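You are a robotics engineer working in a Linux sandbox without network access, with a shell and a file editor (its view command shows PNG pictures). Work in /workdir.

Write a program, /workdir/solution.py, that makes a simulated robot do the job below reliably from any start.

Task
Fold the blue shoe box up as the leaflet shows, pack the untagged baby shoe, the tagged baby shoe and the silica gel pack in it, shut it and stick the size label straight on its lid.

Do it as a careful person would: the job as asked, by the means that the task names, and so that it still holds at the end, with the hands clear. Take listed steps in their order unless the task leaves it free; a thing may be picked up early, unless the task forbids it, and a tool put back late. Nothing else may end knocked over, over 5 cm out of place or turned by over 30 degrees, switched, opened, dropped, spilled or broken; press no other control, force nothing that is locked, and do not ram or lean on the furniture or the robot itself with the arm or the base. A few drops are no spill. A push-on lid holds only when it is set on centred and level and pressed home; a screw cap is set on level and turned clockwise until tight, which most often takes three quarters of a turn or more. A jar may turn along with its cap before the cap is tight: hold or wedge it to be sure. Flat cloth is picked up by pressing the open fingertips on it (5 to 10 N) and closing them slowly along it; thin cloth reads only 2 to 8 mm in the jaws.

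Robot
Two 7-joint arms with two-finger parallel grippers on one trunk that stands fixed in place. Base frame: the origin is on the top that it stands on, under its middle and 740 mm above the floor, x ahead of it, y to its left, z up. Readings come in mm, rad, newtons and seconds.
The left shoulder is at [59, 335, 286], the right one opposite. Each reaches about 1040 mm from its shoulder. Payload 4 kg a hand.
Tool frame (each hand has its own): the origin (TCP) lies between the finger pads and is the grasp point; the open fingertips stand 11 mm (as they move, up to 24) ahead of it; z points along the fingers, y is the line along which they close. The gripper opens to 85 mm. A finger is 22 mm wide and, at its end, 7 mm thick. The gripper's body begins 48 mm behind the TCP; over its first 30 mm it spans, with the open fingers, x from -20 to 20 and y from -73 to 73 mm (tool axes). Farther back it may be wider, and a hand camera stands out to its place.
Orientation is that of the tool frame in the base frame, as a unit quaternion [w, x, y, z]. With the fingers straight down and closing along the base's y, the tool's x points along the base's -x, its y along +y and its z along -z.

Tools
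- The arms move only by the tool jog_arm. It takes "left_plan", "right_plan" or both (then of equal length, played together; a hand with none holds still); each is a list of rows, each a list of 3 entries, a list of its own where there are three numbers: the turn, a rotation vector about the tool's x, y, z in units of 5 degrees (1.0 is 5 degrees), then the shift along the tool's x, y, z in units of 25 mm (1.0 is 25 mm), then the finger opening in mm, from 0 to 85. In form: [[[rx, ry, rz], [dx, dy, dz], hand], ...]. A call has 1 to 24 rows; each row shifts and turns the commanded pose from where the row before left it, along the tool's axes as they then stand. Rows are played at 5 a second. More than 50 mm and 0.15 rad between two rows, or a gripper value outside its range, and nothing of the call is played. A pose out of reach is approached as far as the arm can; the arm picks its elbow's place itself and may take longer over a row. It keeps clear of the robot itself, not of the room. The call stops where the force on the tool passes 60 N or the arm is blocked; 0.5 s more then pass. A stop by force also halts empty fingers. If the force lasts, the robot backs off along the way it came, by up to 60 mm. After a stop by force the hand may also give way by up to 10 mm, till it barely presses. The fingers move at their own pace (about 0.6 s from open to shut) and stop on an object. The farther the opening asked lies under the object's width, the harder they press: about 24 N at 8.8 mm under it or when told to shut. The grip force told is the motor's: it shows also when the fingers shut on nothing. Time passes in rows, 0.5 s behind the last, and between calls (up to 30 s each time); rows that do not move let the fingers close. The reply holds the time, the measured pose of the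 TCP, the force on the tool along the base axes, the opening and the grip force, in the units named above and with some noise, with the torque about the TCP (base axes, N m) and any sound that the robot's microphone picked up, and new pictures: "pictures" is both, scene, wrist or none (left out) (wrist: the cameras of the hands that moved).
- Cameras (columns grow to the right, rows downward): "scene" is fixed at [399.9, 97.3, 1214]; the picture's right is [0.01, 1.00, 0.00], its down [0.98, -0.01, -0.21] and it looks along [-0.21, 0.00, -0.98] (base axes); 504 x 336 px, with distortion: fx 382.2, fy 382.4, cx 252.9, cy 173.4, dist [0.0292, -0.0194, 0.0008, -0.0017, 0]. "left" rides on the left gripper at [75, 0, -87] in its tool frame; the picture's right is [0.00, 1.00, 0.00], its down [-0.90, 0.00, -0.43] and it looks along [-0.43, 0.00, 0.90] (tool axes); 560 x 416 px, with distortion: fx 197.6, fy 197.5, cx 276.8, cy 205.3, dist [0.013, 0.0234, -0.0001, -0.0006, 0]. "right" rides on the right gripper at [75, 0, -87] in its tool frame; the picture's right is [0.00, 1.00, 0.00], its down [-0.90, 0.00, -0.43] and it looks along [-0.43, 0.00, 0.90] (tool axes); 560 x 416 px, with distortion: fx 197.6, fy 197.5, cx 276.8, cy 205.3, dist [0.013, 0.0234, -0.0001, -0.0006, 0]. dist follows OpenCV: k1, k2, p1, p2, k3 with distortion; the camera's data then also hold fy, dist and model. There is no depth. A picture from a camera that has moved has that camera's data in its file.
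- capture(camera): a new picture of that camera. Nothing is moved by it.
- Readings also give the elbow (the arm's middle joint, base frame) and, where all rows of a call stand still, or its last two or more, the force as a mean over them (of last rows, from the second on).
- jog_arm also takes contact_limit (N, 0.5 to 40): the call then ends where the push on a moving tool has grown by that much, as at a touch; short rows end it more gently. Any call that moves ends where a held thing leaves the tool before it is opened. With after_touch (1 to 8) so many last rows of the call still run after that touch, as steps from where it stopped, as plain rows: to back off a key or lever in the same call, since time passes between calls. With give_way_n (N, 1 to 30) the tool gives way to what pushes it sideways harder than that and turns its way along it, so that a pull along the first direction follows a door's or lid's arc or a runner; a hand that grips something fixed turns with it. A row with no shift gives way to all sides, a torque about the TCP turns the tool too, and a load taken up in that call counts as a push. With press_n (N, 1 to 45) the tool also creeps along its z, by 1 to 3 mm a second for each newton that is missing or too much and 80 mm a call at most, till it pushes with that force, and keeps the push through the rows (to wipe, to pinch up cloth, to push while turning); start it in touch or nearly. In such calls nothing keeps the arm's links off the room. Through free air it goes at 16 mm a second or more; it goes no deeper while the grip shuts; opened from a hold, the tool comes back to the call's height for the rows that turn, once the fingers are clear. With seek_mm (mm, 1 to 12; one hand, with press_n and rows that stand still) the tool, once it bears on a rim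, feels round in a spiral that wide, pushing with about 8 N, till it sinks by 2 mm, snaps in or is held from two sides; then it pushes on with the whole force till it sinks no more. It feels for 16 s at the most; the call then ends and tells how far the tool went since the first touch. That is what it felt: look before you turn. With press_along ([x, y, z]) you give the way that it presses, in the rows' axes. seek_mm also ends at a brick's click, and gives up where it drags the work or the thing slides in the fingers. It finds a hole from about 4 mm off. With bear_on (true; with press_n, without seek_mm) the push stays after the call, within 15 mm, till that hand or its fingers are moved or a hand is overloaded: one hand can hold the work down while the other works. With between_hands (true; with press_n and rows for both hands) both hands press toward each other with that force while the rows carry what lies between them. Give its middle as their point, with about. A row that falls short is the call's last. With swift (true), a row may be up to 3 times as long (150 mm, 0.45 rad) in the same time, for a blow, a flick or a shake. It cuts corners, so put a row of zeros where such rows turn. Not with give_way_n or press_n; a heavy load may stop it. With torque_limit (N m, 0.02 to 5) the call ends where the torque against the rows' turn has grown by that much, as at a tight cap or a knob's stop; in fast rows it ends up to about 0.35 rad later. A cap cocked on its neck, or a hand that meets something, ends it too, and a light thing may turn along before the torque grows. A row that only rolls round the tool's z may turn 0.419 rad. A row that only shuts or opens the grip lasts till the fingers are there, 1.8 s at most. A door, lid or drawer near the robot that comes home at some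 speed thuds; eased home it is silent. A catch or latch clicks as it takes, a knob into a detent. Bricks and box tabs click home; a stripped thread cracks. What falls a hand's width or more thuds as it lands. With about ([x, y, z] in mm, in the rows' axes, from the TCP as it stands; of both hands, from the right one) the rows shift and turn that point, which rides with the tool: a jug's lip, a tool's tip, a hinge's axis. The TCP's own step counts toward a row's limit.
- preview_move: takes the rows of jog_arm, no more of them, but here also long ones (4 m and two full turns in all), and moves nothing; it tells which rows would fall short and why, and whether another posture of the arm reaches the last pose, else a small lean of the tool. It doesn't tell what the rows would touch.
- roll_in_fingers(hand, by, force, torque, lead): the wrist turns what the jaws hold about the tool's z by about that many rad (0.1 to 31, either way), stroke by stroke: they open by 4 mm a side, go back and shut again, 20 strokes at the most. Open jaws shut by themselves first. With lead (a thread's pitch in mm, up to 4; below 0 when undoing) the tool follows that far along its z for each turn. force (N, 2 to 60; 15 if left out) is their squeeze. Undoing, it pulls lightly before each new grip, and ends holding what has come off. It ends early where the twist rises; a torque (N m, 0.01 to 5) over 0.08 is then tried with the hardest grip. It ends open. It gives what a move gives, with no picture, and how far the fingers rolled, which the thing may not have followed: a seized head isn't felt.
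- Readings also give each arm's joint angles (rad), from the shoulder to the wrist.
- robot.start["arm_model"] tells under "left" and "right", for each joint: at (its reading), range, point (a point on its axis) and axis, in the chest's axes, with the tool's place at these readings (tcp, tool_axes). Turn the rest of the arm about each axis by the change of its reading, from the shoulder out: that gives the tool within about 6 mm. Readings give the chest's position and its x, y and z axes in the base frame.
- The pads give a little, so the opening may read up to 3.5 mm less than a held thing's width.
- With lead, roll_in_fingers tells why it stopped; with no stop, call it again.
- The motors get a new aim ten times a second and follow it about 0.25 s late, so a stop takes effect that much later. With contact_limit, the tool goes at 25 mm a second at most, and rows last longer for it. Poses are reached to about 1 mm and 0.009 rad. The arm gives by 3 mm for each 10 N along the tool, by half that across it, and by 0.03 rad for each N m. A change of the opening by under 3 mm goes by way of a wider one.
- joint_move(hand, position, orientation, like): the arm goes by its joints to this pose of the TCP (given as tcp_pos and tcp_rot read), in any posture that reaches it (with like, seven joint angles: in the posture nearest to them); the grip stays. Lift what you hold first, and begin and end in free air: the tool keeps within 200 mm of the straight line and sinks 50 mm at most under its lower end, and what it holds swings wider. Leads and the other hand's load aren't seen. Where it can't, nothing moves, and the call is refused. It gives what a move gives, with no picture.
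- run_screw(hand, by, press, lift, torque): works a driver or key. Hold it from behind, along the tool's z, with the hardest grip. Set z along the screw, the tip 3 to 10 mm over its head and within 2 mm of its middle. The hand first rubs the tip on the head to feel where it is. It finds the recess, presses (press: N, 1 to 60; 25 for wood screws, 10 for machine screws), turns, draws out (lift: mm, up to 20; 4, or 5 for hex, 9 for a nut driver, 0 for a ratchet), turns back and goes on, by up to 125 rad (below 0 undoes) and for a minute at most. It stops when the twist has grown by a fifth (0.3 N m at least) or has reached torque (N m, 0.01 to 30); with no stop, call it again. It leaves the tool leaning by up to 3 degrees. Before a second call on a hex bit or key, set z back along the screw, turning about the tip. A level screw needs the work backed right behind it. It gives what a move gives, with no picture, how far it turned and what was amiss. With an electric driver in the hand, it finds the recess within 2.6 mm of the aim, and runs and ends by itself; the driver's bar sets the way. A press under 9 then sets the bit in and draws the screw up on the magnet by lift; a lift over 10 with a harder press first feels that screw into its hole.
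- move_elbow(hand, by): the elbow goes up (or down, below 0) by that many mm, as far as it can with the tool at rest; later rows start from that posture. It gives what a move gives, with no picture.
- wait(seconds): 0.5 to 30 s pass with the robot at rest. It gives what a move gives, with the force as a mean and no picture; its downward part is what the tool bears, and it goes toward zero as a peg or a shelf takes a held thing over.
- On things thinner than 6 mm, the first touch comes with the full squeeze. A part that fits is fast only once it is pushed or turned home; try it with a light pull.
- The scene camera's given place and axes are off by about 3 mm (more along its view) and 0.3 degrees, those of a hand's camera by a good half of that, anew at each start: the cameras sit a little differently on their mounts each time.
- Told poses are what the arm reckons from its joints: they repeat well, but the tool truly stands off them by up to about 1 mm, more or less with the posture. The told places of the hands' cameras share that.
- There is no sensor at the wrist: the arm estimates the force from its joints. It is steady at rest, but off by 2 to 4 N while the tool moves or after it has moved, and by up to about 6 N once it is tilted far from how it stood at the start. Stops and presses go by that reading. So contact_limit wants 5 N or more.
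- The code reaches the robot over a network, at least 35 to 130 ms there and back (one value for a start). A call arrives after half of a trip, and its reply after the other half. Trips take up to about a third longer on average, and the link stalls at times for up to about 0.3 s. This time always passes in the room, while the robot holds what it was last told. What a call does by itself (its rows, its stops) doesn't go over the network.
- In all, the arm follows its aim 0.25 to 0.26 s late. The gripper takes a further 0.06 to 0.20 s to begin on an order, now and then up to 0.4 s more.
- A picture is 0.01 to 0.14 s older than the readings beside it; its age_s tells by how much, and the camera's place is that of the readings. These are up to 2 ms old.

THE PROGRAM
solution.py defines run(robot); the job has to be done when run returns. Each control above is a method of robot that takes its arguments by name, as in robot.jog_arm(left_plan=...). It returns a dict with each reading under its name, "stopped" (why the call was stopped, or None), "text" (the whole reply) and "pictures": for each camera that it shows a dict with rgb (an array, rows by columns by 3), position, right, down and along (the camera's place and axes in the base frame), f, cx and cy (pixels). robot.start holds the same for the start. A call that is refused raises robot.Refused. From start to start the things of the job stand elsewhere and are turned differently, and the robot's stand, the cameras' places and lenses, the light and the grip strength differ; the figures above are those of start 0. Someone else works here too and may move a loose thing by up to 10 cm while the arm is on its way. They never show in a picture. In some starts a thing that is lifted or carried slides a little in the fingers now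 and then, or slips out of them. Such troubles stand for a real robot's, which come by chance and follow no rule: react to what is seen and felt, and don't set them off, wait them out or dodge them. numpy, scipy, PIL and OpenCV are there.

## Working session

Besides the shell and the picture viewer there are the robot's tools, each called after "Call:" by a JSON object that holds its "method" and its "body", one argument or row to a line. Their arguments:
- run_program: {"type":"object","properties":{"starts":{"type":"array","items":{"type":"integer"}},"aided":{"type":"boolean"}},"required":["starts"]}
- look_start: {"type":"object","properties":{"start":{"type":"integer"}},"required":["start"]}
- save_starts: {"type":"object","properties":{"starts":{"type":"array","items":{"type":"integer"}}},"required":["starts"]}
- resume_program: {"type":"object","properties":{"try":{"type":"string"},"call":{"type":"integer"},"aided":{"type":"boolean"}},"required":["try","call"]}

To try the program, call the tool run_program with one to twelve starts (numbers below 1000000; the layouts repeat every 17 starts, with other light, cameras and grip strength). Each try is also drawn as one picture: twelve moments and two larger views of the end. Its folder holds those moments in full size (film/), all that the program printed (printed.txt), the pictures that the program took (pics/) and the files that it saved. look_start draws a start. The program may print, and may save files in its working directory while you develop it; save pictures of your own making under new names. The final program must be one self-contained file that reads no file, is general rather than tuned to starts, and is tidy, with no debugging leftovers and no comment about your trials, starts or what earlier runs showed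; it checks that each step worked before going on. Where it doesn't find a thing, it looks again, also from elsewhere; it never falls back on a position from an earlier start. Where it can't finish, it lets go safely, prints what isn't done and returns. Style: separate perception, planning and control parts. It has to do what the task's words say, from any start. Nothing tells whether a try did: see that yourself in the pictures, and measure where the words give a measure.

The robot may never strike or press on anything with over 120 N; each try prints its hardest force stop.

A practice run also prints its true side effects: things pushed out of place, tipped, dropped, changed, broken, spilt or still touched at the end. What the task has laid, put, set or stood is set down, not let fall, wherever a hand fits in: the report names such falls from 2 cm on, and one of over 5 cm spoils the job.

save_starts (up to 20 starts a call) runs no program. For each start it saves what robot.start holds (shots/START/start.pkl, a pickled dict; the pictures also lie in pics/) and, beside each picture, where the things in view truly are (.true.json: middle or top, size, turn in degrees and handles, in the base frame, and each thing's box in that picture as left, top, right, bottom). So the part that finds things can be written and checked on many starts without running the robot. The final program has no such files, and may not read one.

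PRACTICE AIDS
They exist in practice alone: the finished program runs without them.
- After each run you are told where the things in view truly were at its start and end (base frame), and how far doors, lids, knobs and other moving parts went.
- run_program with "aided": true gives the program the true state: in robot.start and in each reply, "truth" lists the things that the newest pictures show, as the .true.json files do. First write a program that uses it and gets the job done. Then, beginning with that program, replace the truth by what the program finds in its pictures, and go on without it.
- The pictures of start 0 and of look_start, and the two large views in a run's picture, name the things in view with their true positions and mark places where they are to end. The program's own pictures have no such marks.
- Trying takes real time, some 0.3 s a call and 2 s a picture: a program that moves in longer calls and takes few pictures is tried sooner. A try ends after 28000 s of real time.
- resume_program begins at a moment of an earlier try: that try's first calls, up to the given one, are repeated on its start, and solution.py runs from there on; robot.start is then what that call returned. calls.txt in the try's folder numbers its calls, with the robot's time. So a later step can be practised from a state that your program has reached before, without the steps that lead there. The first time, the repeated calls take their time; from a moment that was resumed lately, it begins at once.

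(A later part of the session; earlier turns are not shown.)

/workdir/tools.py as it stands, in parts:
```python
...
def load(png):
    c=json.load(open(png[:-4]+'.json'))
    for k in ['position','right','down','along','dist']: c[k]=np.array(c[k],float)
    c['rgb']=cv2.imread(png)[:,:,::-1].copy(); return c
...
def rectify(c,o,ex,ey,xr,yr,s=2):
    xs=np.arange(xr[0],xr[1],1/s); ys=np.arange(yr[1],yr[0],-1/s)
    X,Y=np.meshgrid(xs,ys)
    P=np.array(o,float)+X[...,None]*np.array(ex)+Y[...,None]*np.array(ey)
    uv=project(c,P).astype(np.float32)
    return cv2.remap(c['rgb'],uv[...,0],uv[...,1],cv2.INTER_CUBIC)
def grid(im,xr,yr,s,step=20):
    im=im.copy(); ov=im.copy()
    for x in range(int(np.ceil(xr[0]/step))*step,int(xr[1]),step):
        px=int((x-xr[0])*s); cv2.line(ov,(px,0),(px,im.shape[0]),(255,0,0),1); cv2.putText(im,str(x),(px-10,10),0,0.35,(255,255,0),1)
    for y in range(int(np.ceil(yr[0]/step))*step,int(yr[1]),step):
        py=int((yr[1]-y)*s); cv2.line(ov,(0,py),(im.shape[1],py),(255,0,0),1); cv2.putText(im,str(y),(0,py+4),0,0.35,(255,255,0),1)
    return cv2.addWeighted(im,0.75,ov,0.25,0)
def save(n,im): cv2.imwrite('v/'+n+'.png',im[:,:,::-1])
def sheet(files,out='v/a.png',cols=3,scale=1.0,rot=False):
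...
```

```bash
cd /workdir; python3 - <<'E'
from tools import *
from scipy.spatial.transform import Rotation as Rot
rz=lambda a:Rot.from_euler('z',a,degrees=True).as_matrix()
c0=np.array([638,436,133.]); ex=rz(-77)[:,0]; n=rz(13)@np.array([-np.cos(.47),0,np.sin(.47)]); up=np.cross(n,ex)
ims=[]
for i,(a,b) in enumerate([(-100,60),(90,60),(90,-40),(-100,-40)]):
    c=load(f'runs/004_start14/pics/00{i+1}_left.png')
    xr=(-220,10) if a<0 else (-10,220)
    yr=(-50,130) if b>0 else (-170,10)
    ims.append(rectify(c,c0+n*20,ex,up,xr,yr,3.3))
save('a',np.vstack([np.hstack([ims[0],ims[1]]),np.hstack([ims[3],ims[2]])]))
E
```

```text
(no output)
```

View /workdir/v/a.png

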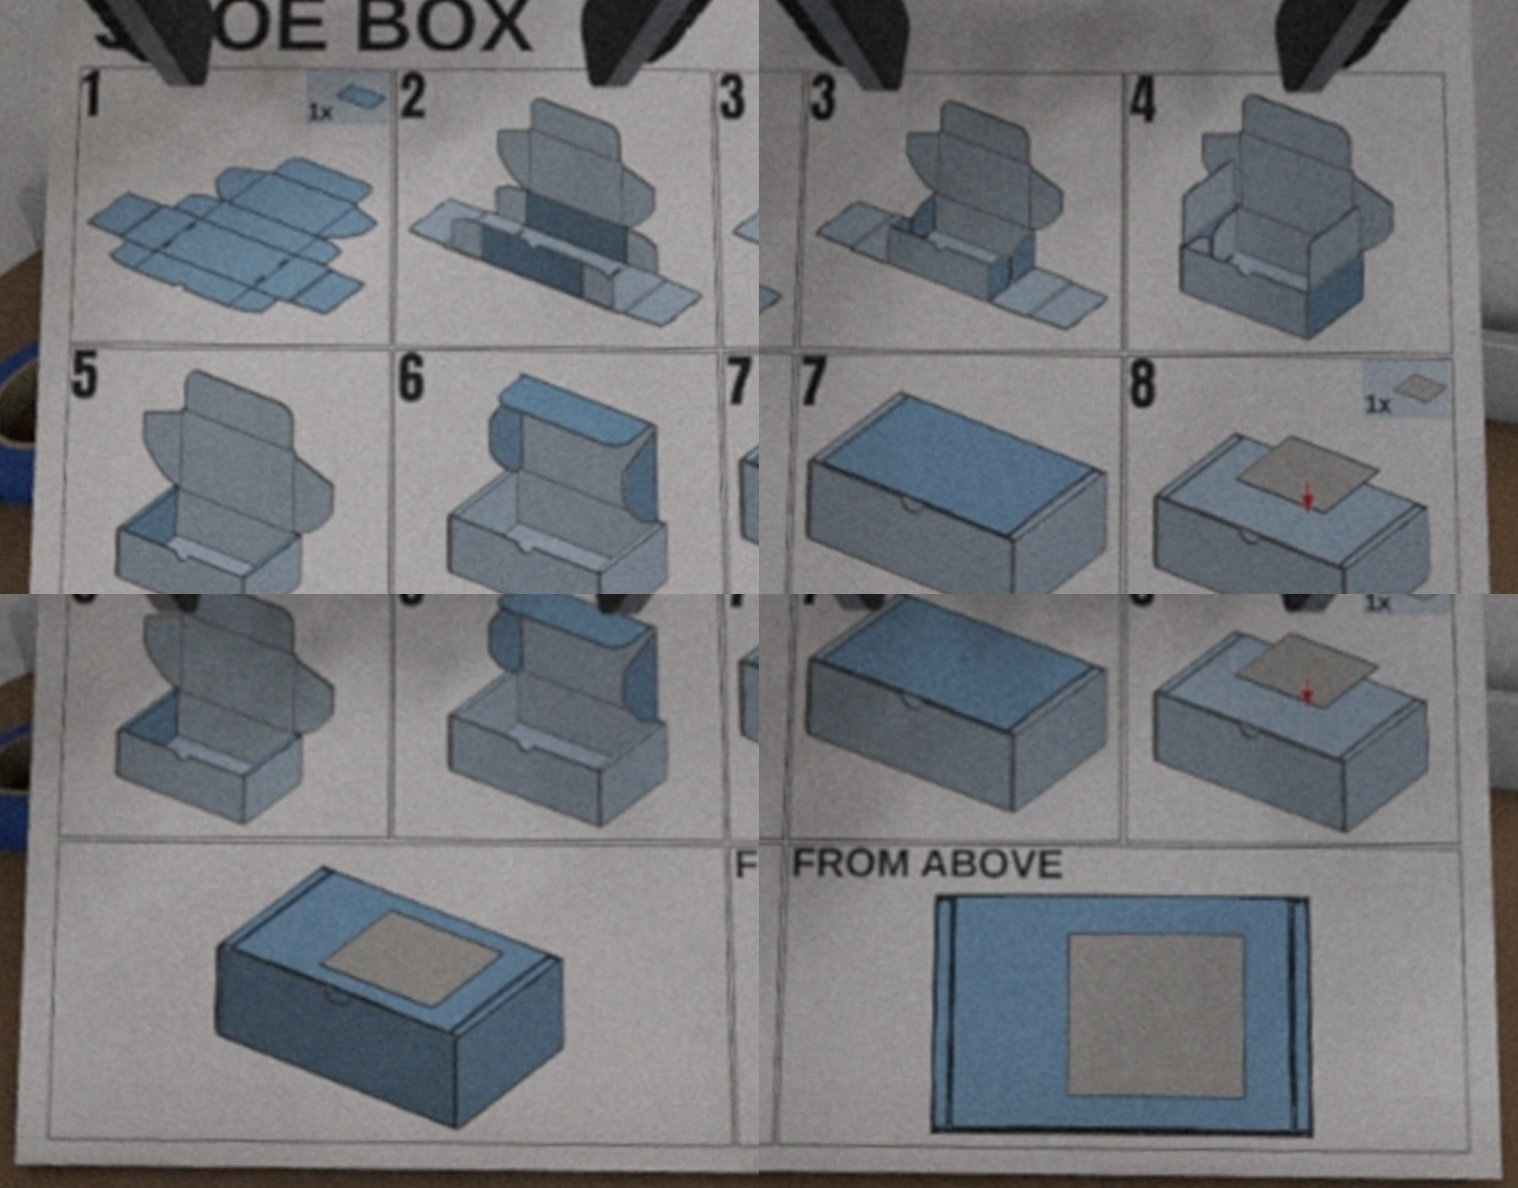

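```bash
cd /workdir; pip list 2>/dev/null | tr -s ' ' | tr '\n' ';'; which gcc g++ cc; cat > src/xlib.py <<'E'
import numpy as np, time, json, math
from scipy.spatial.transform import Rotation as Rot
np.set_printoptions(precision=1,suppress=True,linewidth=200)
def qR(q): return Rot.from_quat([q[1],q[2],q[3],q[0]]).as_matrix()
def Rq(R):
    q=Rot.from_matrix(R).as_quat(); return [float(q[3]),float(q[0]),float(q[1]),float(q[2])]
rx=lambda a:Rot.from_euler('x',a,degrees=True).as_matrix()
ry=lambda a:Rot.from_euler('y',a,degrees=True).as_matrix()
rz=lambda a:Rot.from_euler('z',a,degrees=True).as_matrix()
D=np.diag([-1.,1,-1])
V=lambda *a:np.array(a,float)
def rows_to(p,R,p1,R1,w,step=40,ang=0.14,n=1):
    rv=Rot.from_matrix(R.T@R1).as_rotvec()
    n=max(n,int(np.ceil(max(np.linalg.norm(p1-p)/step,np.linalg.norm(rv)/ang))))
    rows=[];Rc=R.copy()
    for i in range(n):
        rows.append([list(map(float,rv/n/np.radians(5))),list(map(float,Rc.T@((p1-p)/n)/25)),float(w)])
        Rc=Rc@Rot.from_rotvec(rv/n).as_matrix()
    return rows
class X:
    def __init__(s,robot):
        s.r=robot; s.st=robot.start; s.cmd={h:s.meas(h) for h in('left','right')}; s.w={h:(s.st[h+'_width'] if s.st[h+'_width']>2 else 0) for h in s.cmd}
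        s.w={h:min(85,v) for h,v in s.w.items()}
        s.T={}; s.note(s.st); s.log=open('log.txt','w'); s.n=0
    def p(s,*a): print(*a,file=s.log,flush=True)
    def note(s,r):
        for t in r.get('truth') or []: s.T[t['name'].replace('blue shoe box ','')]=dict(t)
        s.seen=[t['name'].replace('blue shoe box ','') for t in r.get('truth') or []]
    def meas(s,h): return np.array(s.st[h+'_tcp_pos'],float),qR(s.st[h+'_tcp_rot'])
    def F(s,h): return np.array(s.st[h+'_ft_force'])
    def sync(s,h): s.cmd[h]=s.meas(h)
    def path(s,h,pts,step=40,ang=0.14):
        rows=[];p,R=s.cmd[h]
        for pt in pts:
            p1,R1=np.array(pt[0],float),pt[1]
            if len(pt)>2 and pt[2] is not None: s.w[h]=pt[2]
            rows+=rows_to(p,R,p1,R1,s.w[h],step,ang,pt[3] if len(pt)>3 else 1); p,R=p1,R1
        s.cmd[h]=(p,R); return rows
    def play(s,plans,pic=None,**kw):
        n=max(len(v) for v in plans.values())
        for h in plans: plans[h]=plans[h]+[[[0,0,0],[0,0,0],float(s.w[h])]]*(n-len(plans[h]))
        for i in range(0,n,24):
            k={h+'_plan':v[i:i+24] for h,v in plans.items()}
            if pic and i+24>=n: k['pictures']=pic
            s.st=s.r.jog_arm(**k,**kw); s.n+=1; s.note(s.st)
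            extra=[l for l in s.st['text'].split('\n') if not l.startswith(('left_','right_','chest','time_s','left joints','right joints'))]
            if extra: s.p('   !',s.n,extra)
            if s.st['stopped']:
                for h in plans: s.sync(h)
                break
        return s.st
    def go(s,h,*pts,pic=None,step=40,ang=0.14,**kw):
        r=s.play({h:s.path(h,pts,step,ang)},pic,**kw)
        s.p(s.n,h,'at',s.meas(h)[0],'err',s.meas(h)[0]-s.cmd[h][0],'F',s.F(h),'w',s.st[h+'_width'])
        return r
    def cap(s,c):
        r=s.r.capture(camera=c); s.n+=1; s.note(r); return r
    def box(s):
        t=s.T['blue shoe box']; return V(t['centre'][0],t['centre'][1],0),rz(t['yaw'])
    def angles(s):
        b=s.T.get('blue shoe box',{})
        s.p('   ANG',s.n,{k:s.T[k]['now'] for k in s.seen if 'now' in s.T[k] and abs(s.T[k]['now'])>0.5},b.get('centre'),b.get('yaw'),b.get('tilt'),'unseen',[k for k in s.T if 'now' in s.T[k] and k not in s.seen and abs(s.T[k]['now'])>0.5])
E
cat > src/x2.py <<'E'
def run(robot):
    x=X(robot)
    x.cap('scene')
    c,B=x.box()
    # hand portraits
    x.go('left',([430,60,230],D,85))
    Rc=rz(90)@ry(-62)@D
    x.go('right',([430,-200,300],D,85),(V(430,-230,310)-Rc@V(75,0,-87),Rc),pic='both')
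    x.go('left',([430,60,230],rz(90)@D,85)); x.cap('right')
    x.go('left',([430,60,230],rz(90)@D,0,5)); x.cap('right')
    x.go('left',([430,60,230],D,0)); x.cap('right')
    x.go('right',([430,-300,300],D,85))
    # touch the floor of the blank
    x.go('left',(c+V(0,0,45),D,0))
    x.go('left',(c+V(0,0,15),D,0),contact_limit=8)
    x.go('left',(*x.cmd['left'],0,5))
    for dz in (2,-1,-1,-1,-1,-1,0,0):
        x.go('left',(x.cmd['left'][0]+V(0,0,dz),D,0,3))
    x.go('left',(x.cmd['left'][0]+V(0,0,30),D,85,5))
    x.go('left',(c+V(0,0,5),D,85),contact_limit=8)
    x.go('left',(*x.cmd['left'],85,5))
    x.go('left',(x.cmd['left'][0]+V(0,0,100),D,85))
E
cat src/xlib.py src/x2.py > solution.py
```

```text
which: no gcc in (/usr/local/sbin:/usr/local/bin:/usr/sbin:/usr/bin:/sbin:/bin)
which: no g++ in (/usr/local/sbin:/usr/local/bin:/usr/sbin:/usr/bin:/sbin:/bin)
which: no cc in (/usr/local/sbin:/usr/local/bin:/usr/sbin:/usr/bin:/sbin:/bin)
```

Call:
{"method": "run_program", "body": {
  "starts": [12],
  "aided": true
}}

```text
start 12: the program ran to its end; ended at 42 s after 25 calls; force stops 0; side effects: none; picture: runs/005_start12/film.png
truly, at the start (base frame, mm): blue shoe box middle [308.0, 91.0, 2.0], turned 86.0 degrees; untagged baby shoe middle [233.0, -392.0, 31.0], turned -143.0 degrees; blue shoe box inside top [304.0, 91.0, 3.0], turned 86.0 degrees; tagged baby shoe middle [299.0, -250.0, 31.0], turned 113.0 degrees; silica gel pack middle [119.0, -111.0, 13.0], turned 140.0 degrees; size label middle [301.0, 424.0, 75.0], turned 99.0 degrees; shoe strap middle [293.0, -252.0, 46.0], turned to -0.0 degrees (shut 0.0, open 110.0); baby shoe tag middle [275.0, -260.0, 52.0], turned to -0.0 degrees (shut -10.0, open 30.0);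 blue shoe box right front ear middle [421.0, 218.0, 2.0], turned to -0.0 degrees (shut 90.0, open 0.0); blue shoe box left front ear middle [400.0, -52.0, 2.0], turned to 0.0 degrees (shut 90.0, open 0.0); blue shoe box right outer wall middle [320.0, 237.0, 2.0], turned to 0.0 degrees (shut 90.0, open 0.0); blue shoe box left inner wall middle [291.0, -135.0, 2.0], turned to 0.0 degrees (shut 90.0, open 0.0); blue shoe box front wall middle [412.0, 83.0, 2.0], turned to 0.0 degrees (shut 90.0, open 0.0); blue shoe box left wall top middle [294.0, -95.0, 2.0], turned to 0.0 degrees (shut 90.0, open 0.0); blue shoe box right wall top middle [323.0, 277.0, 2.0], turned to -0.0 degrees (shut 90.0, open 0.0); blue shoe box left outer wall middle [297.0, -54.0, 2.0], turned to 0.0 degrees (shut 90.0, open 0.0)
truly, at the end (base frame, mm): blue shoe box middle [308.0, 91.0, 2.0], turned 85.0 degrees; untagged baby shoe middle [233.0, -392.0, 31.0], turned -143.0 degrees; blue shoe box inside top [304.0, 91.0, 3.0], turned 85.0 degrees; tagged baby shoe middle [299.0, -250.0, 31.0], turned 113.0 degrees; silica gel pack middle [119.0, -111.0, 13.0], turned 140.0 degrees; size label middle [301.0, 424.0, 75.0], turned 99.0 degrees; blue shoe box back wall middle [204.0, 99.0, 2.0], turned to -0.0 degrees (shut 90.0, open 0.0); blue shoe box front wall middle [412.0, 83.0, 2.0], turned to 0.0 degrees (shut 90.0, open 0.0); blue shoe box right outer wall middle [320.0, 236.0, 2.0], turned to 0.0 degrees (shut 90.0, open 0.0); blue shoe box left outer wall middle [297.0, -55.0, 2.0], turned to 0.0 degrees (shut 90.0, open 0.0); blue shoe box right back ear middle [216.0, 233.0, 2.0], turned to 0.0 degrees (shut 90.0, open 0.0); blue shoe box left back ear middle [195.0, -36.0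, 2.0], turned to 0.0 degrees (shut 90.0, open 0.0); blue shoe box right front ear middle [421.0, 217.0, 2.0], turned to 0.0 degrees (shut 90.0, open 0.0); blue shoe box left front ear middle [400.0, -52.0, 2.0], turned to 0.0 degrees (shut 90.0, open 0.0); blue shoe box right wall top middle [323.0, 277.0, 2.0], turned to -0.0 degrees (shut 90.0, open 0.0); blue shoe box left wall top middle [294.0, -96.0, 2.0], turned to -0.0 degrees (shut 90.0, open 0.0)
truly, parts that move: shoe strap turns from 0 (shut) to 110 (open) degrees: -0 at the start, -0 to -0 on the way, -0 at the end; baby shoe tag turns from -10 (shut) to 30 (open) degrees: -0 at the start, -0 to -0 on the way, -0 at the end; blue shoe box right front ear turns from 90 (shut) to 0 (open) degrees: -0 at the start, -0 to -0 on the way, 0 at the end; blue shoe box left front ear turns from 90 (shut) to 0 (open) degrees: 0 at the start, 0 to 0 on the way, 0 at the end; blue shoe box right outer wall turns from 90 (shut) to 0 (open) degrees: 0 at the start, 0 to 0 on the way, 0 at the end; blue shoe box left inner wall turns from 90 (shut) to 0 (open) degrees: 0 at the start, 0 to 0 on the way, 0 at the end; blue shoe box front wall turns from 90 (shut) to 0 (open) degrees: 0 at the start, 0 to 0 on the way, 0 at the end; blue shoe box left wall top turns from 90 (shut) to 0 (open) degrees: 0 at the start, 0 to 0 on the way, -0 at the end
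```

```bash
cd /workdir; R=runs/005_start12; cat $R/log.txt; python3 -c "
from tools import *
fs=sorted(glob.glob('$R/pics/*right.png'))[1:]
sheet(fs,cols=2,scale=1.5,rot=True)"
```

```text
2 left at [430.1  60.7 230.5] err [0.1 0.7 0.5] F [-0.9 -0.3 -0.7] w 85.3
3 right at [ 429.6 -117.6  335.7] err [-0.4  0.4  0.3] F [3.6 0.7 0.7] w 85.3
4 left at [429.7  60.8 229.6] err [-0.3  0.8 -0.4] F [-0.4  0.2 -0.8] w 85.3
6 left at [429.6  60.2 229.7] err [-0.4  0.2 -0.3] F [-0.2  0.7 -2.1] w 0.0
8 left at [429.7  60.1 230.1] err [-0.3  0.1  0.1] F [-0.1  0.1 -1.3] w 0.0
10 right at [ 430.3 -299.6  299.8] err [ 0.3  0.4 -0.2] F [ 0.6 -0.3  0.5] w 85.3
11 left at [307.6  91.1  45.1] err [-0.4  0.1  0.1] F [-0.4  0.7 -1.7] w 0.0
   ! 12 ["stopped in row 1 (left hand): the force on the tool changed by as much as was asked; the commanded pose now lies on the row's line, as far along as the tool got"]
12 left at [308.4  92.1  27.4] err [0. 0. 0.] F [-0.4  1.5  0.2] w 0.0
13 left at [307.8  91.3  27.5] err [-0.6 -0.8  0.1] F [ 0.6  0.8 -1. ] w 0.0
14 left at [307.9  91.3  29.7] err [-0.5 -0.8  0.3] F [-0.8  0.8 -1.3] w 0.0
15 left at [307.7  91.4  28.2] err [-0.7 -0.7 -0.2] F [-1.1  0.1 -1.4] w 0.0
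16 left at [307.9  91.5  27.2] err [-0.5 -0.6 -0.2] F [ 0.  -0.3 -0.6] w 0.0
17 left at [307.8  91.5  27.1] err [-0.6 -0.6  0.7] F [-0.2  0.5  1.6] w 0.0
18 left at [307.9  91.4  27.1] err [-0.5 -0.7  1.7] F [-0.1  0.5  1.7] w 0.0
19 left at [307.8  91.4  27.1] err [-0.6 -0.7  2.7] F [-0.9  0.8  4.3] w 0.0
20 left at [307.8  91.4  27.1] err [-0.6 -0.7  2.7] F [-0.9  0.8  4.5] w 0.0
21 left at [307.8  91.4  27.1] err [-0.6 -0.7  2.7] F [-0.8  0.8  4.4] w 0.0
22 left at [307.9  91.2  55.1] err [-0.5 -0.9  0.7] F [ 1.2  0.6 -0.9] w 85.3
   ! 23 ["stopped in row 2 (left hand): the force on the tool changed by as much as was asked; the commanded pose now lies on the row's line, as far along as the tool got"]
23 left at [307.6  91.2  14.2] err [0. 0. 0.] F [ 0.6  0.7 -0.9] w 85.3
24 left at [307.7  91.1  14.3] err [ 0.1 -0.1  0.1] F [ 0.6  0.4 -1.5] w 85.3
25 left at [307.2  90.4 114.4] err [-0.4 -0.8  0.2] F [-0.7  0.6 -1.4] w 85.3
```

View /workdir/v/a.png

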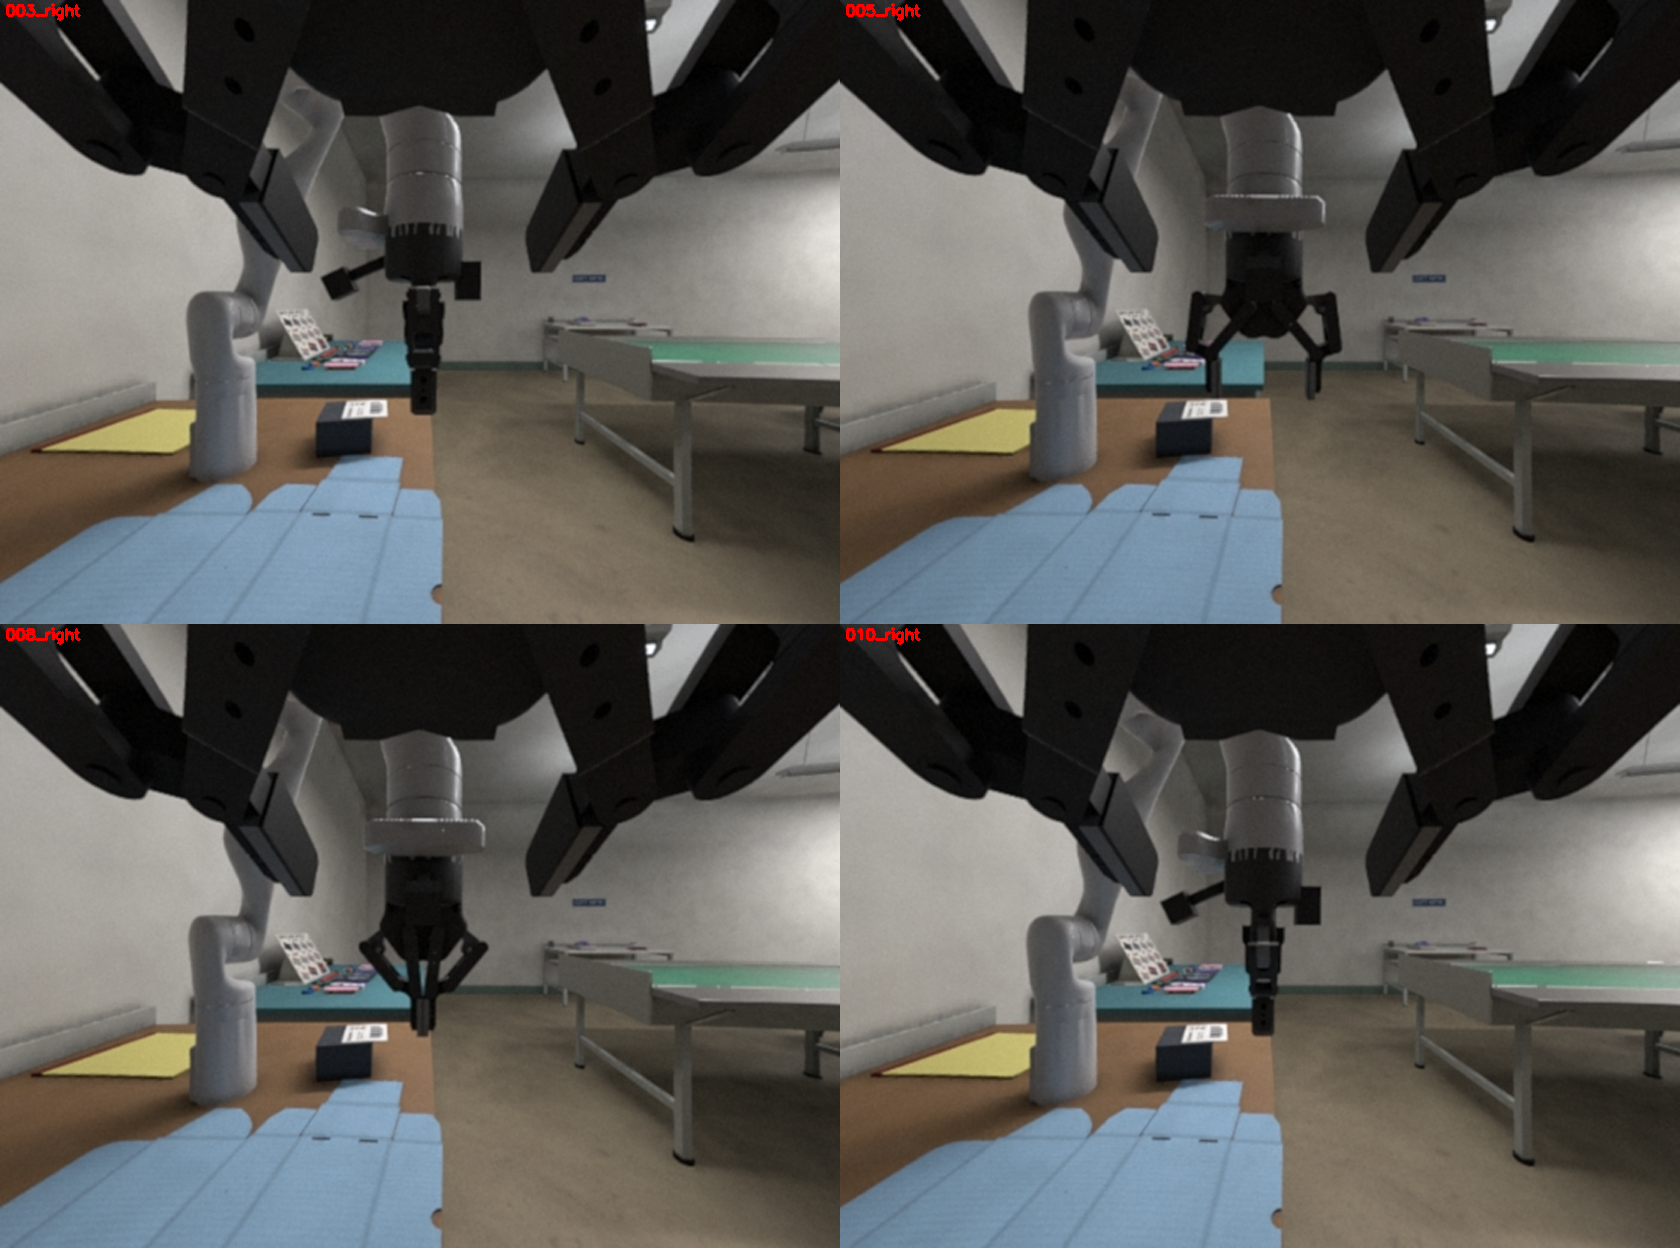

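```bash
cd /workdir; python3 - <<'E'
from tools import *
R='runs/005_start12/pics/'
ims=[]
for n,ex in [('003',[-1,0,0]),('010',[-1,0,0]),('005',[-1,0,0]),('008',[-1,0,0])]:
    c=load(R+n+'_right.png'); c['rgb']=(255*(c['rgb']/255.)**0.6).astype(np.uint8)
    xr=(-80,100) if n in('003','010') else (-85,85); yr=(-35,210)
    ims.append(grid(rectify(c,[429.8,60.5,230],ex,[0,0,1],xr,yr,2.6),xr,yr,2.6))
save('a',np.hstack(ims))
E
```

```text
(no output)
```

View /workdir/v/a.png

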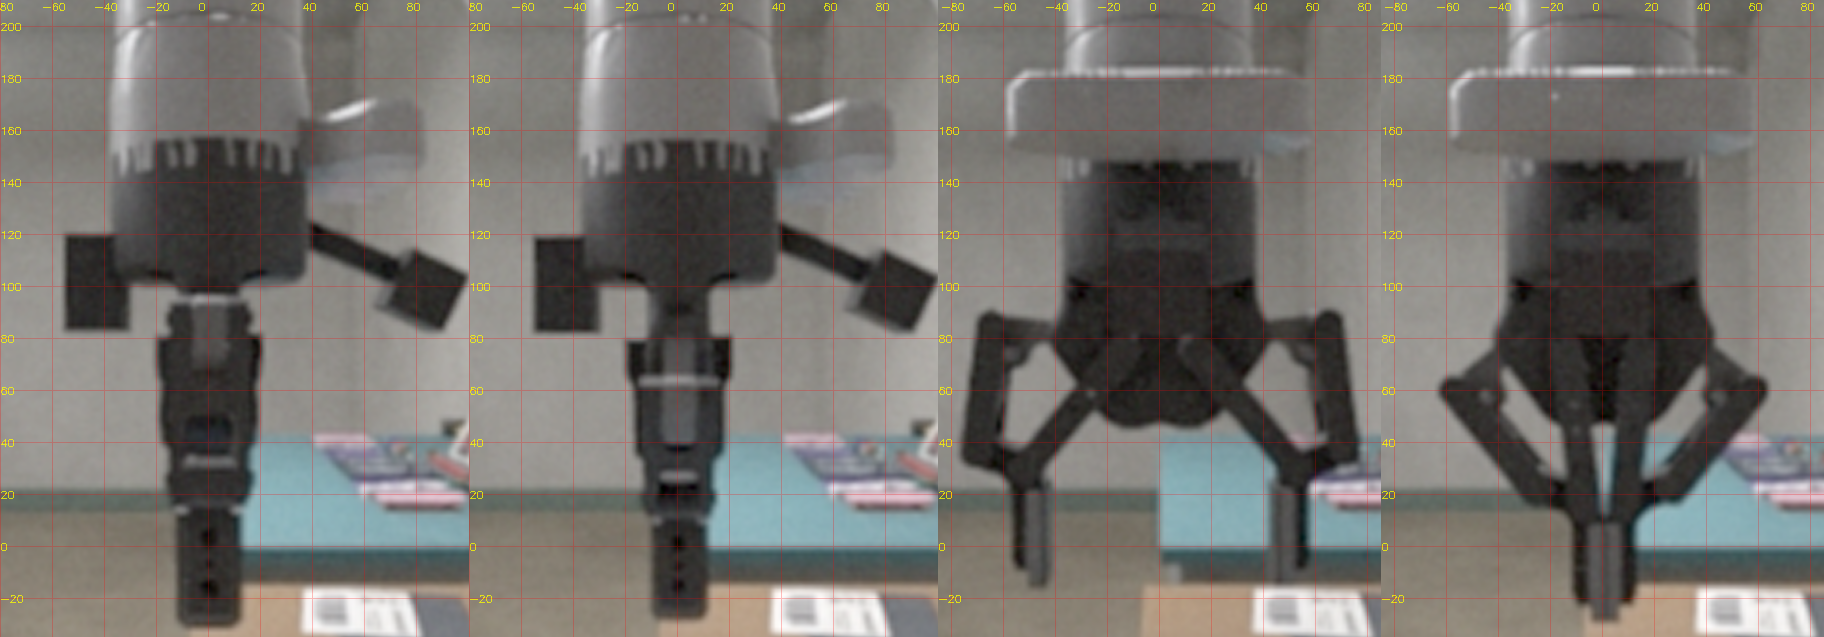

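```bash
cd /workdir; cat > src/x3.py <<'E'
def run(robot):
    x=X(robot)
    x.cap('scene')
    c,B=x.box()
    W=lambda u,v,w:c+B@V(u,v,w)
    def pose(tip,R,w=0,off=V(0,0,24.1)): return (W(*tip)-R@off,R,w)
    # holder: right hand leaning to -u
    Rh=B@ry(-35)@rz(-90)@D
    Rh=B@ry(-35)@rz(90+90)@D if False else Rh
    x.go('right',pose((-60,10,80),Rh),pose((-60,10,14),Rh))
    x.go('right',pose((-60,10,-5),Rh),contact_limit=10)
    x.go('right',(x.cmd['right'][0]+V(0,0,-5),Rh,0,3))
    Rf=B@rz(-90)@D   # tool x -> +v
    Rf=B@ry(15)@rz(-90)@D
    def arc(phi,r,u=50): 
        a=np.radians(phi); return (u,-66.5-r*np.cos(a),1.5+r*np.sin(a))
    off=V(11,0,24.1)
    x.go('left',pose((50,-160,100),Rf,0,off),pose((50,-150,-6),Rf,0,off),pic='both'); x.angles()
    for top in (15,30,45):
        r=73
        pts=[pose(np.array(arc(p,r))+V(0,0,-7),Rf,0,off) for p in np.linspace(0,top,top//5+1)]
        x.go('left',*pts,pic='both'); x.angles()
        t=np.array(arc(top,r))
        x.go('left',pose((50,-160,t[2]-7),Rf,0,off),pose((50,-160,-6),Rf,0,off),pic='both'); x.angles()
        now=x.T['front wall']['now']
        if now>5: break
    for top in (60,90,110,125):
        now=x.T['front wall']['now']
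        pts=[pose((50,-160,40),Rf,0,off)]+[pose(arc(p,62),Rf,0,off) for p in np.arange(max(now-10,20),top+1,5)[:-1]]+[pose(arc(top,62),Rf,0,off)]
        x.go('left',*pts,pic='both'); x.angles()
        x.go('left',pose((50,-160,arc(top,62)[2]),Rf,0,off),pic='both'); x.angles()
    x.st=robot.wait(seconds=20); x.cap('scene'); x.angles()
E
cat src/xlib.py src/x3.py > solution.py
```

```text
(no output)
```

Call:
{"method": "run_program", "body": {
  "starts": [12],
  "aided": true
}}

```text
start 12: the program ran to its end; ended at 60 s after 21 calls; force stops 0; side effects: shoebox is still touched; picture: runs/006_start12/film.png
truly, at the start (base frame, mm): blue shoe box middle [308.0, 91.0, 2.0], turned 86.0 degrees; untagged baby shoe middle [233.0, -392.0, 31.0], turned -143.0 degrees; blue shoe box inside top [304.0, 91.0, 3.0], turned 86.0 degrees; tagged baby shoe middle [299.0, -250.0, 31.0], turned 113.0 degrees; silica gel pack middle [119.0, -111.0, 13.0], turned 140.0 degrees; size label middle [301.0, 424.0, 75.0], turned 99.0 degrees; shoe strap middle [293.0, -252.0, 46.0], turned to -0.0 degrees (shut 0.0, open 110.0); baby shoe tag middle [275.0, -260.0, 52.0], turned to -0.0 degrees (shut -10.0, open 30.0); blue shoe box right front ear middle [421.0, 218.0, 2.0], turned to -0.0 degrees (shut 90.0, open 0.0); blue shoe box left front ear middle [400.0, -52.0, 2.0], turned to 0.0 degrees (shut 90.0, open 0.0); blue shoe box right outer wall middle [320.0, 237.0, 2.0], turned to 0.0 degrees (shut 90.0, open 0.0); blue shoe box left inner wall middle [291.0, -135.0, 2.0], turned to 0.0 degrees (shut 90.0, open 0.0); blue shoe box front wall middle [412.0, 83.0, 2.0], turned to 0.0 degrees (shut 90.0, open 0.0); blue shoe box left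 wall top middle [294.0, -95.0, 2.0], turned to 0.0 degrees (shut 90.0, open 0.0); blue shoe box right wall top middle [323.0, 277.0, 2.0], turned to -0.0 degrees (shut 90.0, open 0.0); blue shoe box left outer wall middle [297.0, -54.0, 2.0], turned to 0.0 degrees (shut 90.0, open 0.0)
truly, at the end (base frame, mm): blue shoe box middle [308.0, 92.0, 2.0], turned 86.0 degrees; blue shoe box inside top [304.0, 92.0, 3.0], turned 86.0 degrees; silica gel pack middle [119.0, -111.0, 13.0], turned 140.0 degrees; size label middle [301.0, 425.0, 75.0], turned 99.0 degrees; blue shoe box left outer wall middle [297.0, -54.0, 2.0], turned to 0.0 degrees (shut 90.0, open 0.0); blue shoe box front wall middle [410.0, 84.0, 11.0], turned to 14.1 degrees (shut 90.0, open 0.0); blue shoe box left back ear middle [195.0, -35.0, 2.0], turned to 0.0 degrees (shut 90.0, open 0.0); blue shoe box left wall top middle [294.0, -95.0, 2.0], turned to -0.0 degrees (shut 90.0, open 0.0); blue shoe box right front ear middle [419.0, 219.0, 10.0], turned to 0.0 degrees (shut 90.0, open 0.0); blue shoe box back wall middle [204.0, 100.0, 2.0], turned to 0.0 degrees (shut 90.0, open 0.0); blue shoe box left front ear middle [399.0, -50.0, 10.0], turned to 0.0 degrees (shut 90.0, open 0.0); blue shoe box left inner wall middle [291.0, -135.0, 2.0], turned to -0.0 degrees (shut 90.0, open 0.0); blue shoe box left lid wing middle [92.0, -18.0, 2.0], turned to 0.0 degrees (shut 90.0, open 0.0); blue shoe box right outer wall middle [319.0, 237.0, 2.0], turned to -0.0 degrees (shut 90.0, open 0.0); blue shoe box lid middle [102.0, 107.0, 2.0], turned to -0.0 degrees (shut 90.0, open 0.0); blue shoe box right wall top middle [322.0, 278.0, 2.0], turned to -0.0 degrees (shut 90.0, open 0.0)
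truly, parts that move: shoe strap turns from 0 (shut) to 110 (open) degrees: -0 at the start, -0 to -0 on the way, -0 at the end; baby shoe tag turns from -10 (shut) to 30 (open) degrees: -0 at the start, -0 to -0 on the way, -0 at the end; blue shoe box right front ear turns from 90 (shut) to 0 (open) degrees: -0 at the start, -0 to -0 on the way, 0 at the end; blue shoe box left front ear turns from 90 (shut) to 0 (open) degrees: 0 at the start, 0 to 0 on the way, 0 at the end; blue shoe box right outer wall turns from 90 (shut) to 0 (open) degrees: 0 at the start, 0 to 0 on the way, -0 at the end; blue shoe box left inner wall turns from 90 (shut) to 0 (open) degrees: 0 at the start, 0 to 0 on the way, -0 at the end; blue shoe box front wall turns from 90 (shut) to 0 (open) degrees: 0 at the start, 0 to 39.7 on the way, 14.1 at the end; blue shoe box left wall top turns from 90 (shut) to 0 (open) degrees: 0 at the start, 0 to 0 on the way, -0 at the end
```

```bash
cd /workdir; cat $(ls -d runs/* | tail -1)/log.txt
```

```text
2 right at [292.4  18.   33.7] err [-0.5 -0.1 -0. ] F [ 1.7 -0.6  0.9] w 0.0
   ! 3 ["stopped in row 1 (right hand): the force on the tool changed by as much as was asked; the commanded pose now lies on the row's line, as far along as the tool got"]
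3 right at [292.6  17.2  24.9] err [0. 0. 0.] F [ 1.2 -0.7  4.8] w 0.0
4 right at [292.8  17.6  23.9] err [0.2 0.4 4. ] F [ 0.9 -1.6 13.8] w 0.0
5 left at [472.6 136.1  17.6] err [0.1 0.2 0.3] F [ 0.5  0.5 -0.7] w 0.0
   ANG 5 {} [308.0, 92.0, 2.0] 86.0 0 unseen []
6 left at [463.2 136.6  37.3] err [ 3.6 -0.2  0.6] F [ 5.3  0.  -2.7] w 0.0
   ANG 6 {'front wall': 11.8} [308.0, 92.0, 2.0] 86.0 0 unseen []
7 left at [482.2 134.5  17.1] err [-0.3 -0.7 -0.2] F [ 0.7  0.4 -0.7] w 0.0
   ANG 7 {} [308.0, 92.0, 2.0] 86.0 0 unseen []
8 left at [452.1 137.1  54.5] err [-0.2 -0.2  0.2] F [-0.1  0.8 -1.8] w 0.0
   ANG 8 {} [308.0, 92.0, 2.0] 86.0 0 unseen []
9 left at [482.8 135.6  17.6] err [0.3 0.4 0.3] F [ 0.5  0.1 -1.4] w 0.0
   ANG 9 {} [308.0, 92.0, 2.0] 86.0 0 unseen []
10 left at [447.  138.9  72. ] err [6.3 0.8 2.6] F [9.2 0.1 0. ] w 0.0
   ANG 10 {'front wall': 39.7} [308.0, 92.0, 2.0] 86.0 0 unseen []
11 left at [483.6 136.3  17.3] err [1.1 1.1 0. ] F [-0.4 -0.4 -0.8] w 0.0
   ANG 11 {'front wall': 14.2} [308.0, 92.0, 2.0] 86.0 0 unseen []
12 left at [420.3 139.3  78.1] err [ 0.1 -0.2 -0.4] F [-0.5  0.3 -0.6] w 0.0
   ANG 12 {'front wall': 14.2} [308.0, 92.0, 2.0] 86.0 0 unseen []
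13 left at [482.4 135.3  78.3] err [-0.1  0.1 -0.2] F [-0.3  0.1 -1.8] w 0.0
   ANG 13 {'front wall': 14.2} [308.0, 92.0, 2.0] 86.0 0 unseen []
14 left at [388.2 141.8  86.6] err [-1.   0.1 -0.2] F [ 0.  -0.1 -1.3] w 0.0
   ANG 14 {'front wall': 14.2} [308.0, 92.0, 2.0] 86.0 0 unseen []
15 left at [481.8 135.2  86.5] err [-0.7  0.  -0.3] F [-1.2 -0.1 -1. ] w 0.0
   ANG 15 {'front wall': 14.2} [308.0, 92.0, 2.0] 86.0 0 unseen []
16 left at [367.3 143.3  82.2] err [-0.8  0.1 -0.8] F [-0.3 -0.3 -1.3] w 0.0
   ANG 16 {'front wall': 14.2} [308.0, 92.0, 2.0] 86.0 0 unseen []
17 left at [482.1 135.2  82.3] err [-0.4  0.  -0.7] F [ 1.   0.6 -1.1] w 0.0
   ANG 17 {'front wall': 14.2} [308.0, 92.0, 2.0] 86.0 0 unseen []
18 left at [352.1 144.3  74.8] err [-1.7  0.1 -0.8] F [ 1.2 -0.4 -0.7] w 0.0
   ANG 18 {'front wall': 14.2} [308.0, 92.0, 2.0] 86.0 0 unseen []
19 left at [481.8 135.7  75.4] err [-0.7  0.5 -0.2] F [-0.1 -0.2 -2.2] w 0.0
   ANG 19 {'front wall': 14.2} [308.0, 92.0, 2.0] 86.0 0 unseen []
   ANG 20 {'front wall': 14.1} [308.0, 92.0, 2.0] 86.0 0 unseen []
```

```bash
cd /workdir; cat > src/x3.py <<'E'
def run(robot):
    x=X(robot)
    x.cap('scene')
    c,B=x.box()
    W=lambda u,v,w:c+B@V(u,v,w)
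    def pose(tip,R,w=0,off=V(0,0,24.1)): return (W(*tip)-R@off,R,w)
    Rh=B@ry(-35)@rz(-90)@D
    x.go('right',pose((-60,25,80),Rh),pose((-60,25,14),Rh))
    x.go('right',pose((-60,25,-5),Rh),contact_limit=10)
    x.go('right',(x.cmd['right'][0]+V(0,0,-7),Rh,0,3))
    Rf=B@ry(15)@rz(-90)@D
    def arc(phi,r,u=50,t=0): 
        a=np.radians(phi); return V(u,-66.5-r*np.cos(a)-t*np.sin(a),1.5+r*np.sin(a)-t*np.cos(a))
    off=V(11,0,24.1)
    x.go('left',pose((50,-160,100),Rf,0,off),pose((50,-150,-4),Rf,0,off))
    for top in (60,90,105,120,135,150):
        now=x.T['front wall']['now']
        pts=[pose(arc(now,85,50,7),Rf,0,off)]+[pose(arc(p,np.interp(p,[0,45,90],[71,69,62]),50,np.interp(p,[0,45,90],[6,6,1.5])),Rf,0,off) for p in list(np.arange(now,top-2,6))+[top]]
        x.go('left',*pts,pic='wrist'); x.angles()
        x.go('left',pose(arc(top-20,62),Rf,0,off),pose((50,-160,55),Rf,0,off),pic='wrist'); x.angles()
        if x.T['front wall']['now']>92: break
    x.st=robot.wait(seconds=20); x.cap('scene'); x.angles()
    # side wall by its edge
    Rs=B@ry(10)@D@rz(0)   # tool x -> -u
    Rs=B@ry(10)@rz(-90)@D
    offs=V(0,-7,24.1) if (Rs@V(0,-1,0))@B[:,0]<0 else V(0,7,24.1)
    x.go('left',pose((50,-160,130),Rf,0,off),pose((273,0,130),Rs,0,offs),pose((273,0,10),Rs,0,offs),pic='both')
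    x.angles()
E
cat src/xlib.py src/x3.py > solution.py
```

```text
(no output)
```

Call:
{"method": "run_program", "body": {
  "starts": [12],
  "aided": true
}}

```text
start 12: the program ran to its end; ended at 60 s after 20 calls; force stops 1, the hardest at 60 N; side effects: box label is still touched; shoebox is still touched; picture: runs/007_start12/film.png
truly, at the start (base frame, mm): blue shoe box middle [308.0, 91.0, 2.0], turned 86.0 degrees; untagged baby shoe middle [233.0, -392.0, 31.0], turned -143.0 degrees; blue shoe box inside top [304.0, 91.0, 3.0], turned 86.0 degrees; tagged baby shoe middle [299.0, -250.0, 31.0], turned 113.0 degrees; silica gel pack middle [119.0, -111.0, 13.0], turned 140.0 degrees; size label middle [301.0, 424.0, 75.0], turned 99.0 degrees; shoe strap middle [293.0, -252.0, 46.0], turned to -0.0 degrees (shut 0.0, open 110.0); baby shoe tag middle [275.0, -260.0, 52.0], turned to -0.0 degrees (shut -10.0, open 30.0); blue shoe box right front ear middle [421.0, 218.0, 2.0], turned to -0.0 degrees (shut 90.0, open 0.0); blue shoe box left front ear middle [400.0, -52.0, 2.0], turned to 0.0 degrees (shut 90.0, open 0.0); blue shoe box right outer wall middle [320.0, 237.0, 2.0], turned to 0.0 degrees (shut 90.0, open 0.0); blue shoe box left inner wall middle [291.0, -135.0, 2.0], turned to 0.0 degrees (shut 90.0, open 0.0); blue shoe box front wall middle [412.0, 83.0, 2.0], turned to 0.0 degrees (shut 90.0, open 0.0); blue shoe box left wall top middle [294.0, -95.0, 2.0], turned to 0.0 degrees (shut 90.0, open 0.0); blue shoe box right wall top middle [323.0, 277.0, 2.0], turned to -0.0 degrees (shut 90.0, open 0.0); blue shoe box left outer wall middle [297.0, -54.0, 2.0], turned to 0.0 degrees (shut 90.0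, open 0.0)
truly, at the end (base frame, mm): blue shoe box middle [308.0, 92.0, 2.0], turned 86.0 degrees; untagged baby shoe middle [233.0, -392.0, 31.0], turned -143.0 degrees; blue shoe box inside top [304.0, 92.0, 3.0], turned 86.0 degrees; tagged baby shoe middle [299.0, -250.0, 31.0], turned 113.0 degrees; silica gel pack middle [119.0, -111.0, 13.0], turned 140.0 degrees; size label middle [301.0, 425.0, 75.0], turned 99.0 degrees; blue shoe box left outer wall middle [297.0, -54.0, 2.0], turned to 0.0 degrees (shut 90.0, open 0.0); label feeder middle [265.0, 419.0, 38.0], turned 99.0 degrees; blue shoe box left back ear middle [196.0, -36.0, 2.0], turned to 0.0 degrees (shut 90.0, open 0.0); blue shoe box back wall middle [204.0, 99.0, 2.0], turned to 0.0 degrees (shut 90.0, open 0.0); blue shoe box right inner wall middle [324.0, 318.0, 2.0], turned to -0.0 degrees (shut 90.0, open 0.0); blue shoe box left wall top middle [294.0, -95.0, 2.0], turned to -0.0 degrees (shut 90.0, open 0.0); blue shoe box left front ear middle [377.0, -49.0, 36.0], turned to -4.1 degrees (shut 90.0, open 0.0); blue shoe box front wall middle [385.0, 86.0, 37.0], turned to 73.2 degrees (shut 90.0, open 0.0); blue shoe box right wall top middle [321.0, 278.0, 2.0], turned to -0.0 degrees (shut 90.0, open 0.0); blue shoe box left inner wall middle [291.0, -135.0, 2.0], turned to -0.0 degrees (shut 90.0, open 0.0)
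truly, parts that move: shoe strap turns from 0 (shut) to 110 (open) degrees: -0 at the start, -0 to -0 on the way, -0 at the end; baby shoe tag turns from -10 (shut) to 30 (open) degrees: -0 at the start, -0 to -0 on the way, -0 at the end; blue shoe box right front ear turns from 90 (shut) to 0 (open) degrees: -0 at the start, -15.9 to -0 on the way, -4.1 at the end; blue shoe box left front ear turns from 90 (shut) to 0 (open) degrees: 0 at the start, -15.9 to 0 on the way, -4.1 at the end; blue shoe box right outer wall turns from 90 (shut) to 0 (open) degrees: 0 at the start, 0 to 0 on the way, 0 at the end; blue shoe box left inner wall turns from 90 (shut) to 0 (open) degrees: 0 at the start, 0 to 0 on the way, -0 at the end; blue shoe box front wall turns from 90 (shut) to 0 (open) degrees: 0 at the start, 0 to 143.3 on the way, 73.2 at the end; blue shoe box left wall top turns from 90 (shut) to 0 (open) degrees: 0 at the start, 0 to 0 on the way, -0 at the end
```

```bash
cd /workdir; cat $(ls -d runs/* | tail -1)/log.txt
```

```text
2 right at [277.7  18.9  33.5] err [-0.2 -0.2 -0.2] F [ 1.7 -0.5  0.7] w 0.0
   ! 3 ["stopped in row 1 (right hand): the force on the tool changed by as much as was asked; the commanded pose now lies on the row's line, as far along as the tool got"]
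3 right at [277.7  18.7  24.9] err [0. 0. 0.] F [ 1.6 -0.9  5.2] w 0.0
4 right at [277.6  18.8  23.9] err [-0.1  0.1  6. ] F [ 0.6 -2.1 17.8] w 0.0
5 left at [472.5 136.1  19.1] err [-0.   0.2 -0.2] F [ 1.4  0.2 -0.8] w 0.0
6 left at [430.4 139.2  82.1] err [4.  0.1 1.8] F [5.9 0.5 0.6] w 0.0
   ANG 6 {'front wall': 57.1} [308.0, 92.0, 2.0] 86.0 0 unseen []
7 left at [482.8 135.3  78.6] err [0.3 0.1 0.3] F [-0.6  0.2 -1.7] w 0.0
   ANG 7 {'front wall': 25.0} [308.0, 92.0, 2.0] 86.0 0 unseen []
8 left at [391.9 141.4  87.6] err [ 1.2 -0.2  0.8] F [ 2.2 -0.5 -0.9] w 0.0
   ANG 8 {'front wall': 88.7} [308.0, 92.0, 2.0] 86.0 0 unseen []
9 left at [482.8 135.4  78. ] err [ 0.3  0.2 -0.3] F [ 0.4  0.1 -2.4] w 0.0
   ANG 9 {'front wall': 42.1} [308.0, 92.0, 2.0] 86.0 0 unseen []
10 left at [375.7 142.8  85.4] err [1.  0.1 0.3] F [ 3.4 -0.1 -1.5] w 0.0
   ANG 10 {'front wall': 103.5} [308.0, 92.0, 2.0] 86.0 0 unseen []
11 left at [482.9 135.3  78.1] err [ 0.4  0.1 -0.2] F [ 0.3  0.7 -1.1] w 0.0
   ANG 11 {'front wall': 50.0} [308.0, 92.0, 2.0] 86.0 0 unseen []
12 left at [360.6 143.6  79.7] err [ 1.  -0.2  0.5] F [ 3.6 -0.2 -0.1] w 0.0
   ANG 12 {'front wall': 118.7} [308.0, 92.0, 2.0] 86.0 0 unseen []
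13 left at [482.8 135.9  78.1] err [ 0.3  0.7 -0.2] F [ 1.6  0.6 -2.1] w 0.0
   ANG 13 {'front wall': 57.9} [308.0, 92.0, 2.0] 86.0 0 unseen []
14 left at [347.7 144.6  70.2] err [ 1.1 -0.1  0.5] F [3.  0.2 0. ] w 0.0
   ANG 14 {'front wall': 133.9} [308.0, 92.0, 2.0] 86.0 0 unseen []
15 left at [483.3 135.5  77.7] err [ 0.8  0.3 -0.6] F [ 0.4  0.2 -1.8] w 0.0
   ANG 15 {'front wall': 66.5} [308.0, 92.0, 2.0] 86.0 0 unseen []
16 left at [340.9 145.3  61.9] err [ 4.5 -0.1  4.8] F [ 6.4  2.3 11.6] w 0.0
   ANG 16 {'front wall': 143.3, 'right front ear': -15.9, 'left front ear': -15.9} [308.0, 92.0, 2.0] 86.0 0 unseen []
17 left at [482.9 135.6  77.6] err [ 0.4  0.4 -0.7] F [ 1.6  0.  -0.6] w 0.0
   ANG 17 {'front wall': 73.2, 'left front ear': -4.1, 'right front ear': -4.1} [308.0, 92.0, 2.0] 86.0 0 unseen []
   ANG 18 {'front wall': 73.2, 'left front ear': -4.1, 'right front ear': -4.1} [308.0, 92.0, 2.0] 86.0 0 unseen []
   ! 19 ['stops so far: 1, the hardest at 60 N', 'stopped in row 13 (left hand): the force on the tool passed its limit at 60 N (the readings are from after the stop); the commanded pose is now the measured one']
19 left at [327.1 375.5  99.7] err [0. 0. 0.] F [-2.  -1.   2.8] w 0.0
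   ANG 19 {'left front ear': -4.1, 'front wall': 73.2} [308.0, 92.0, 2.0] 86.0 0 unseen ['right front ear']
```

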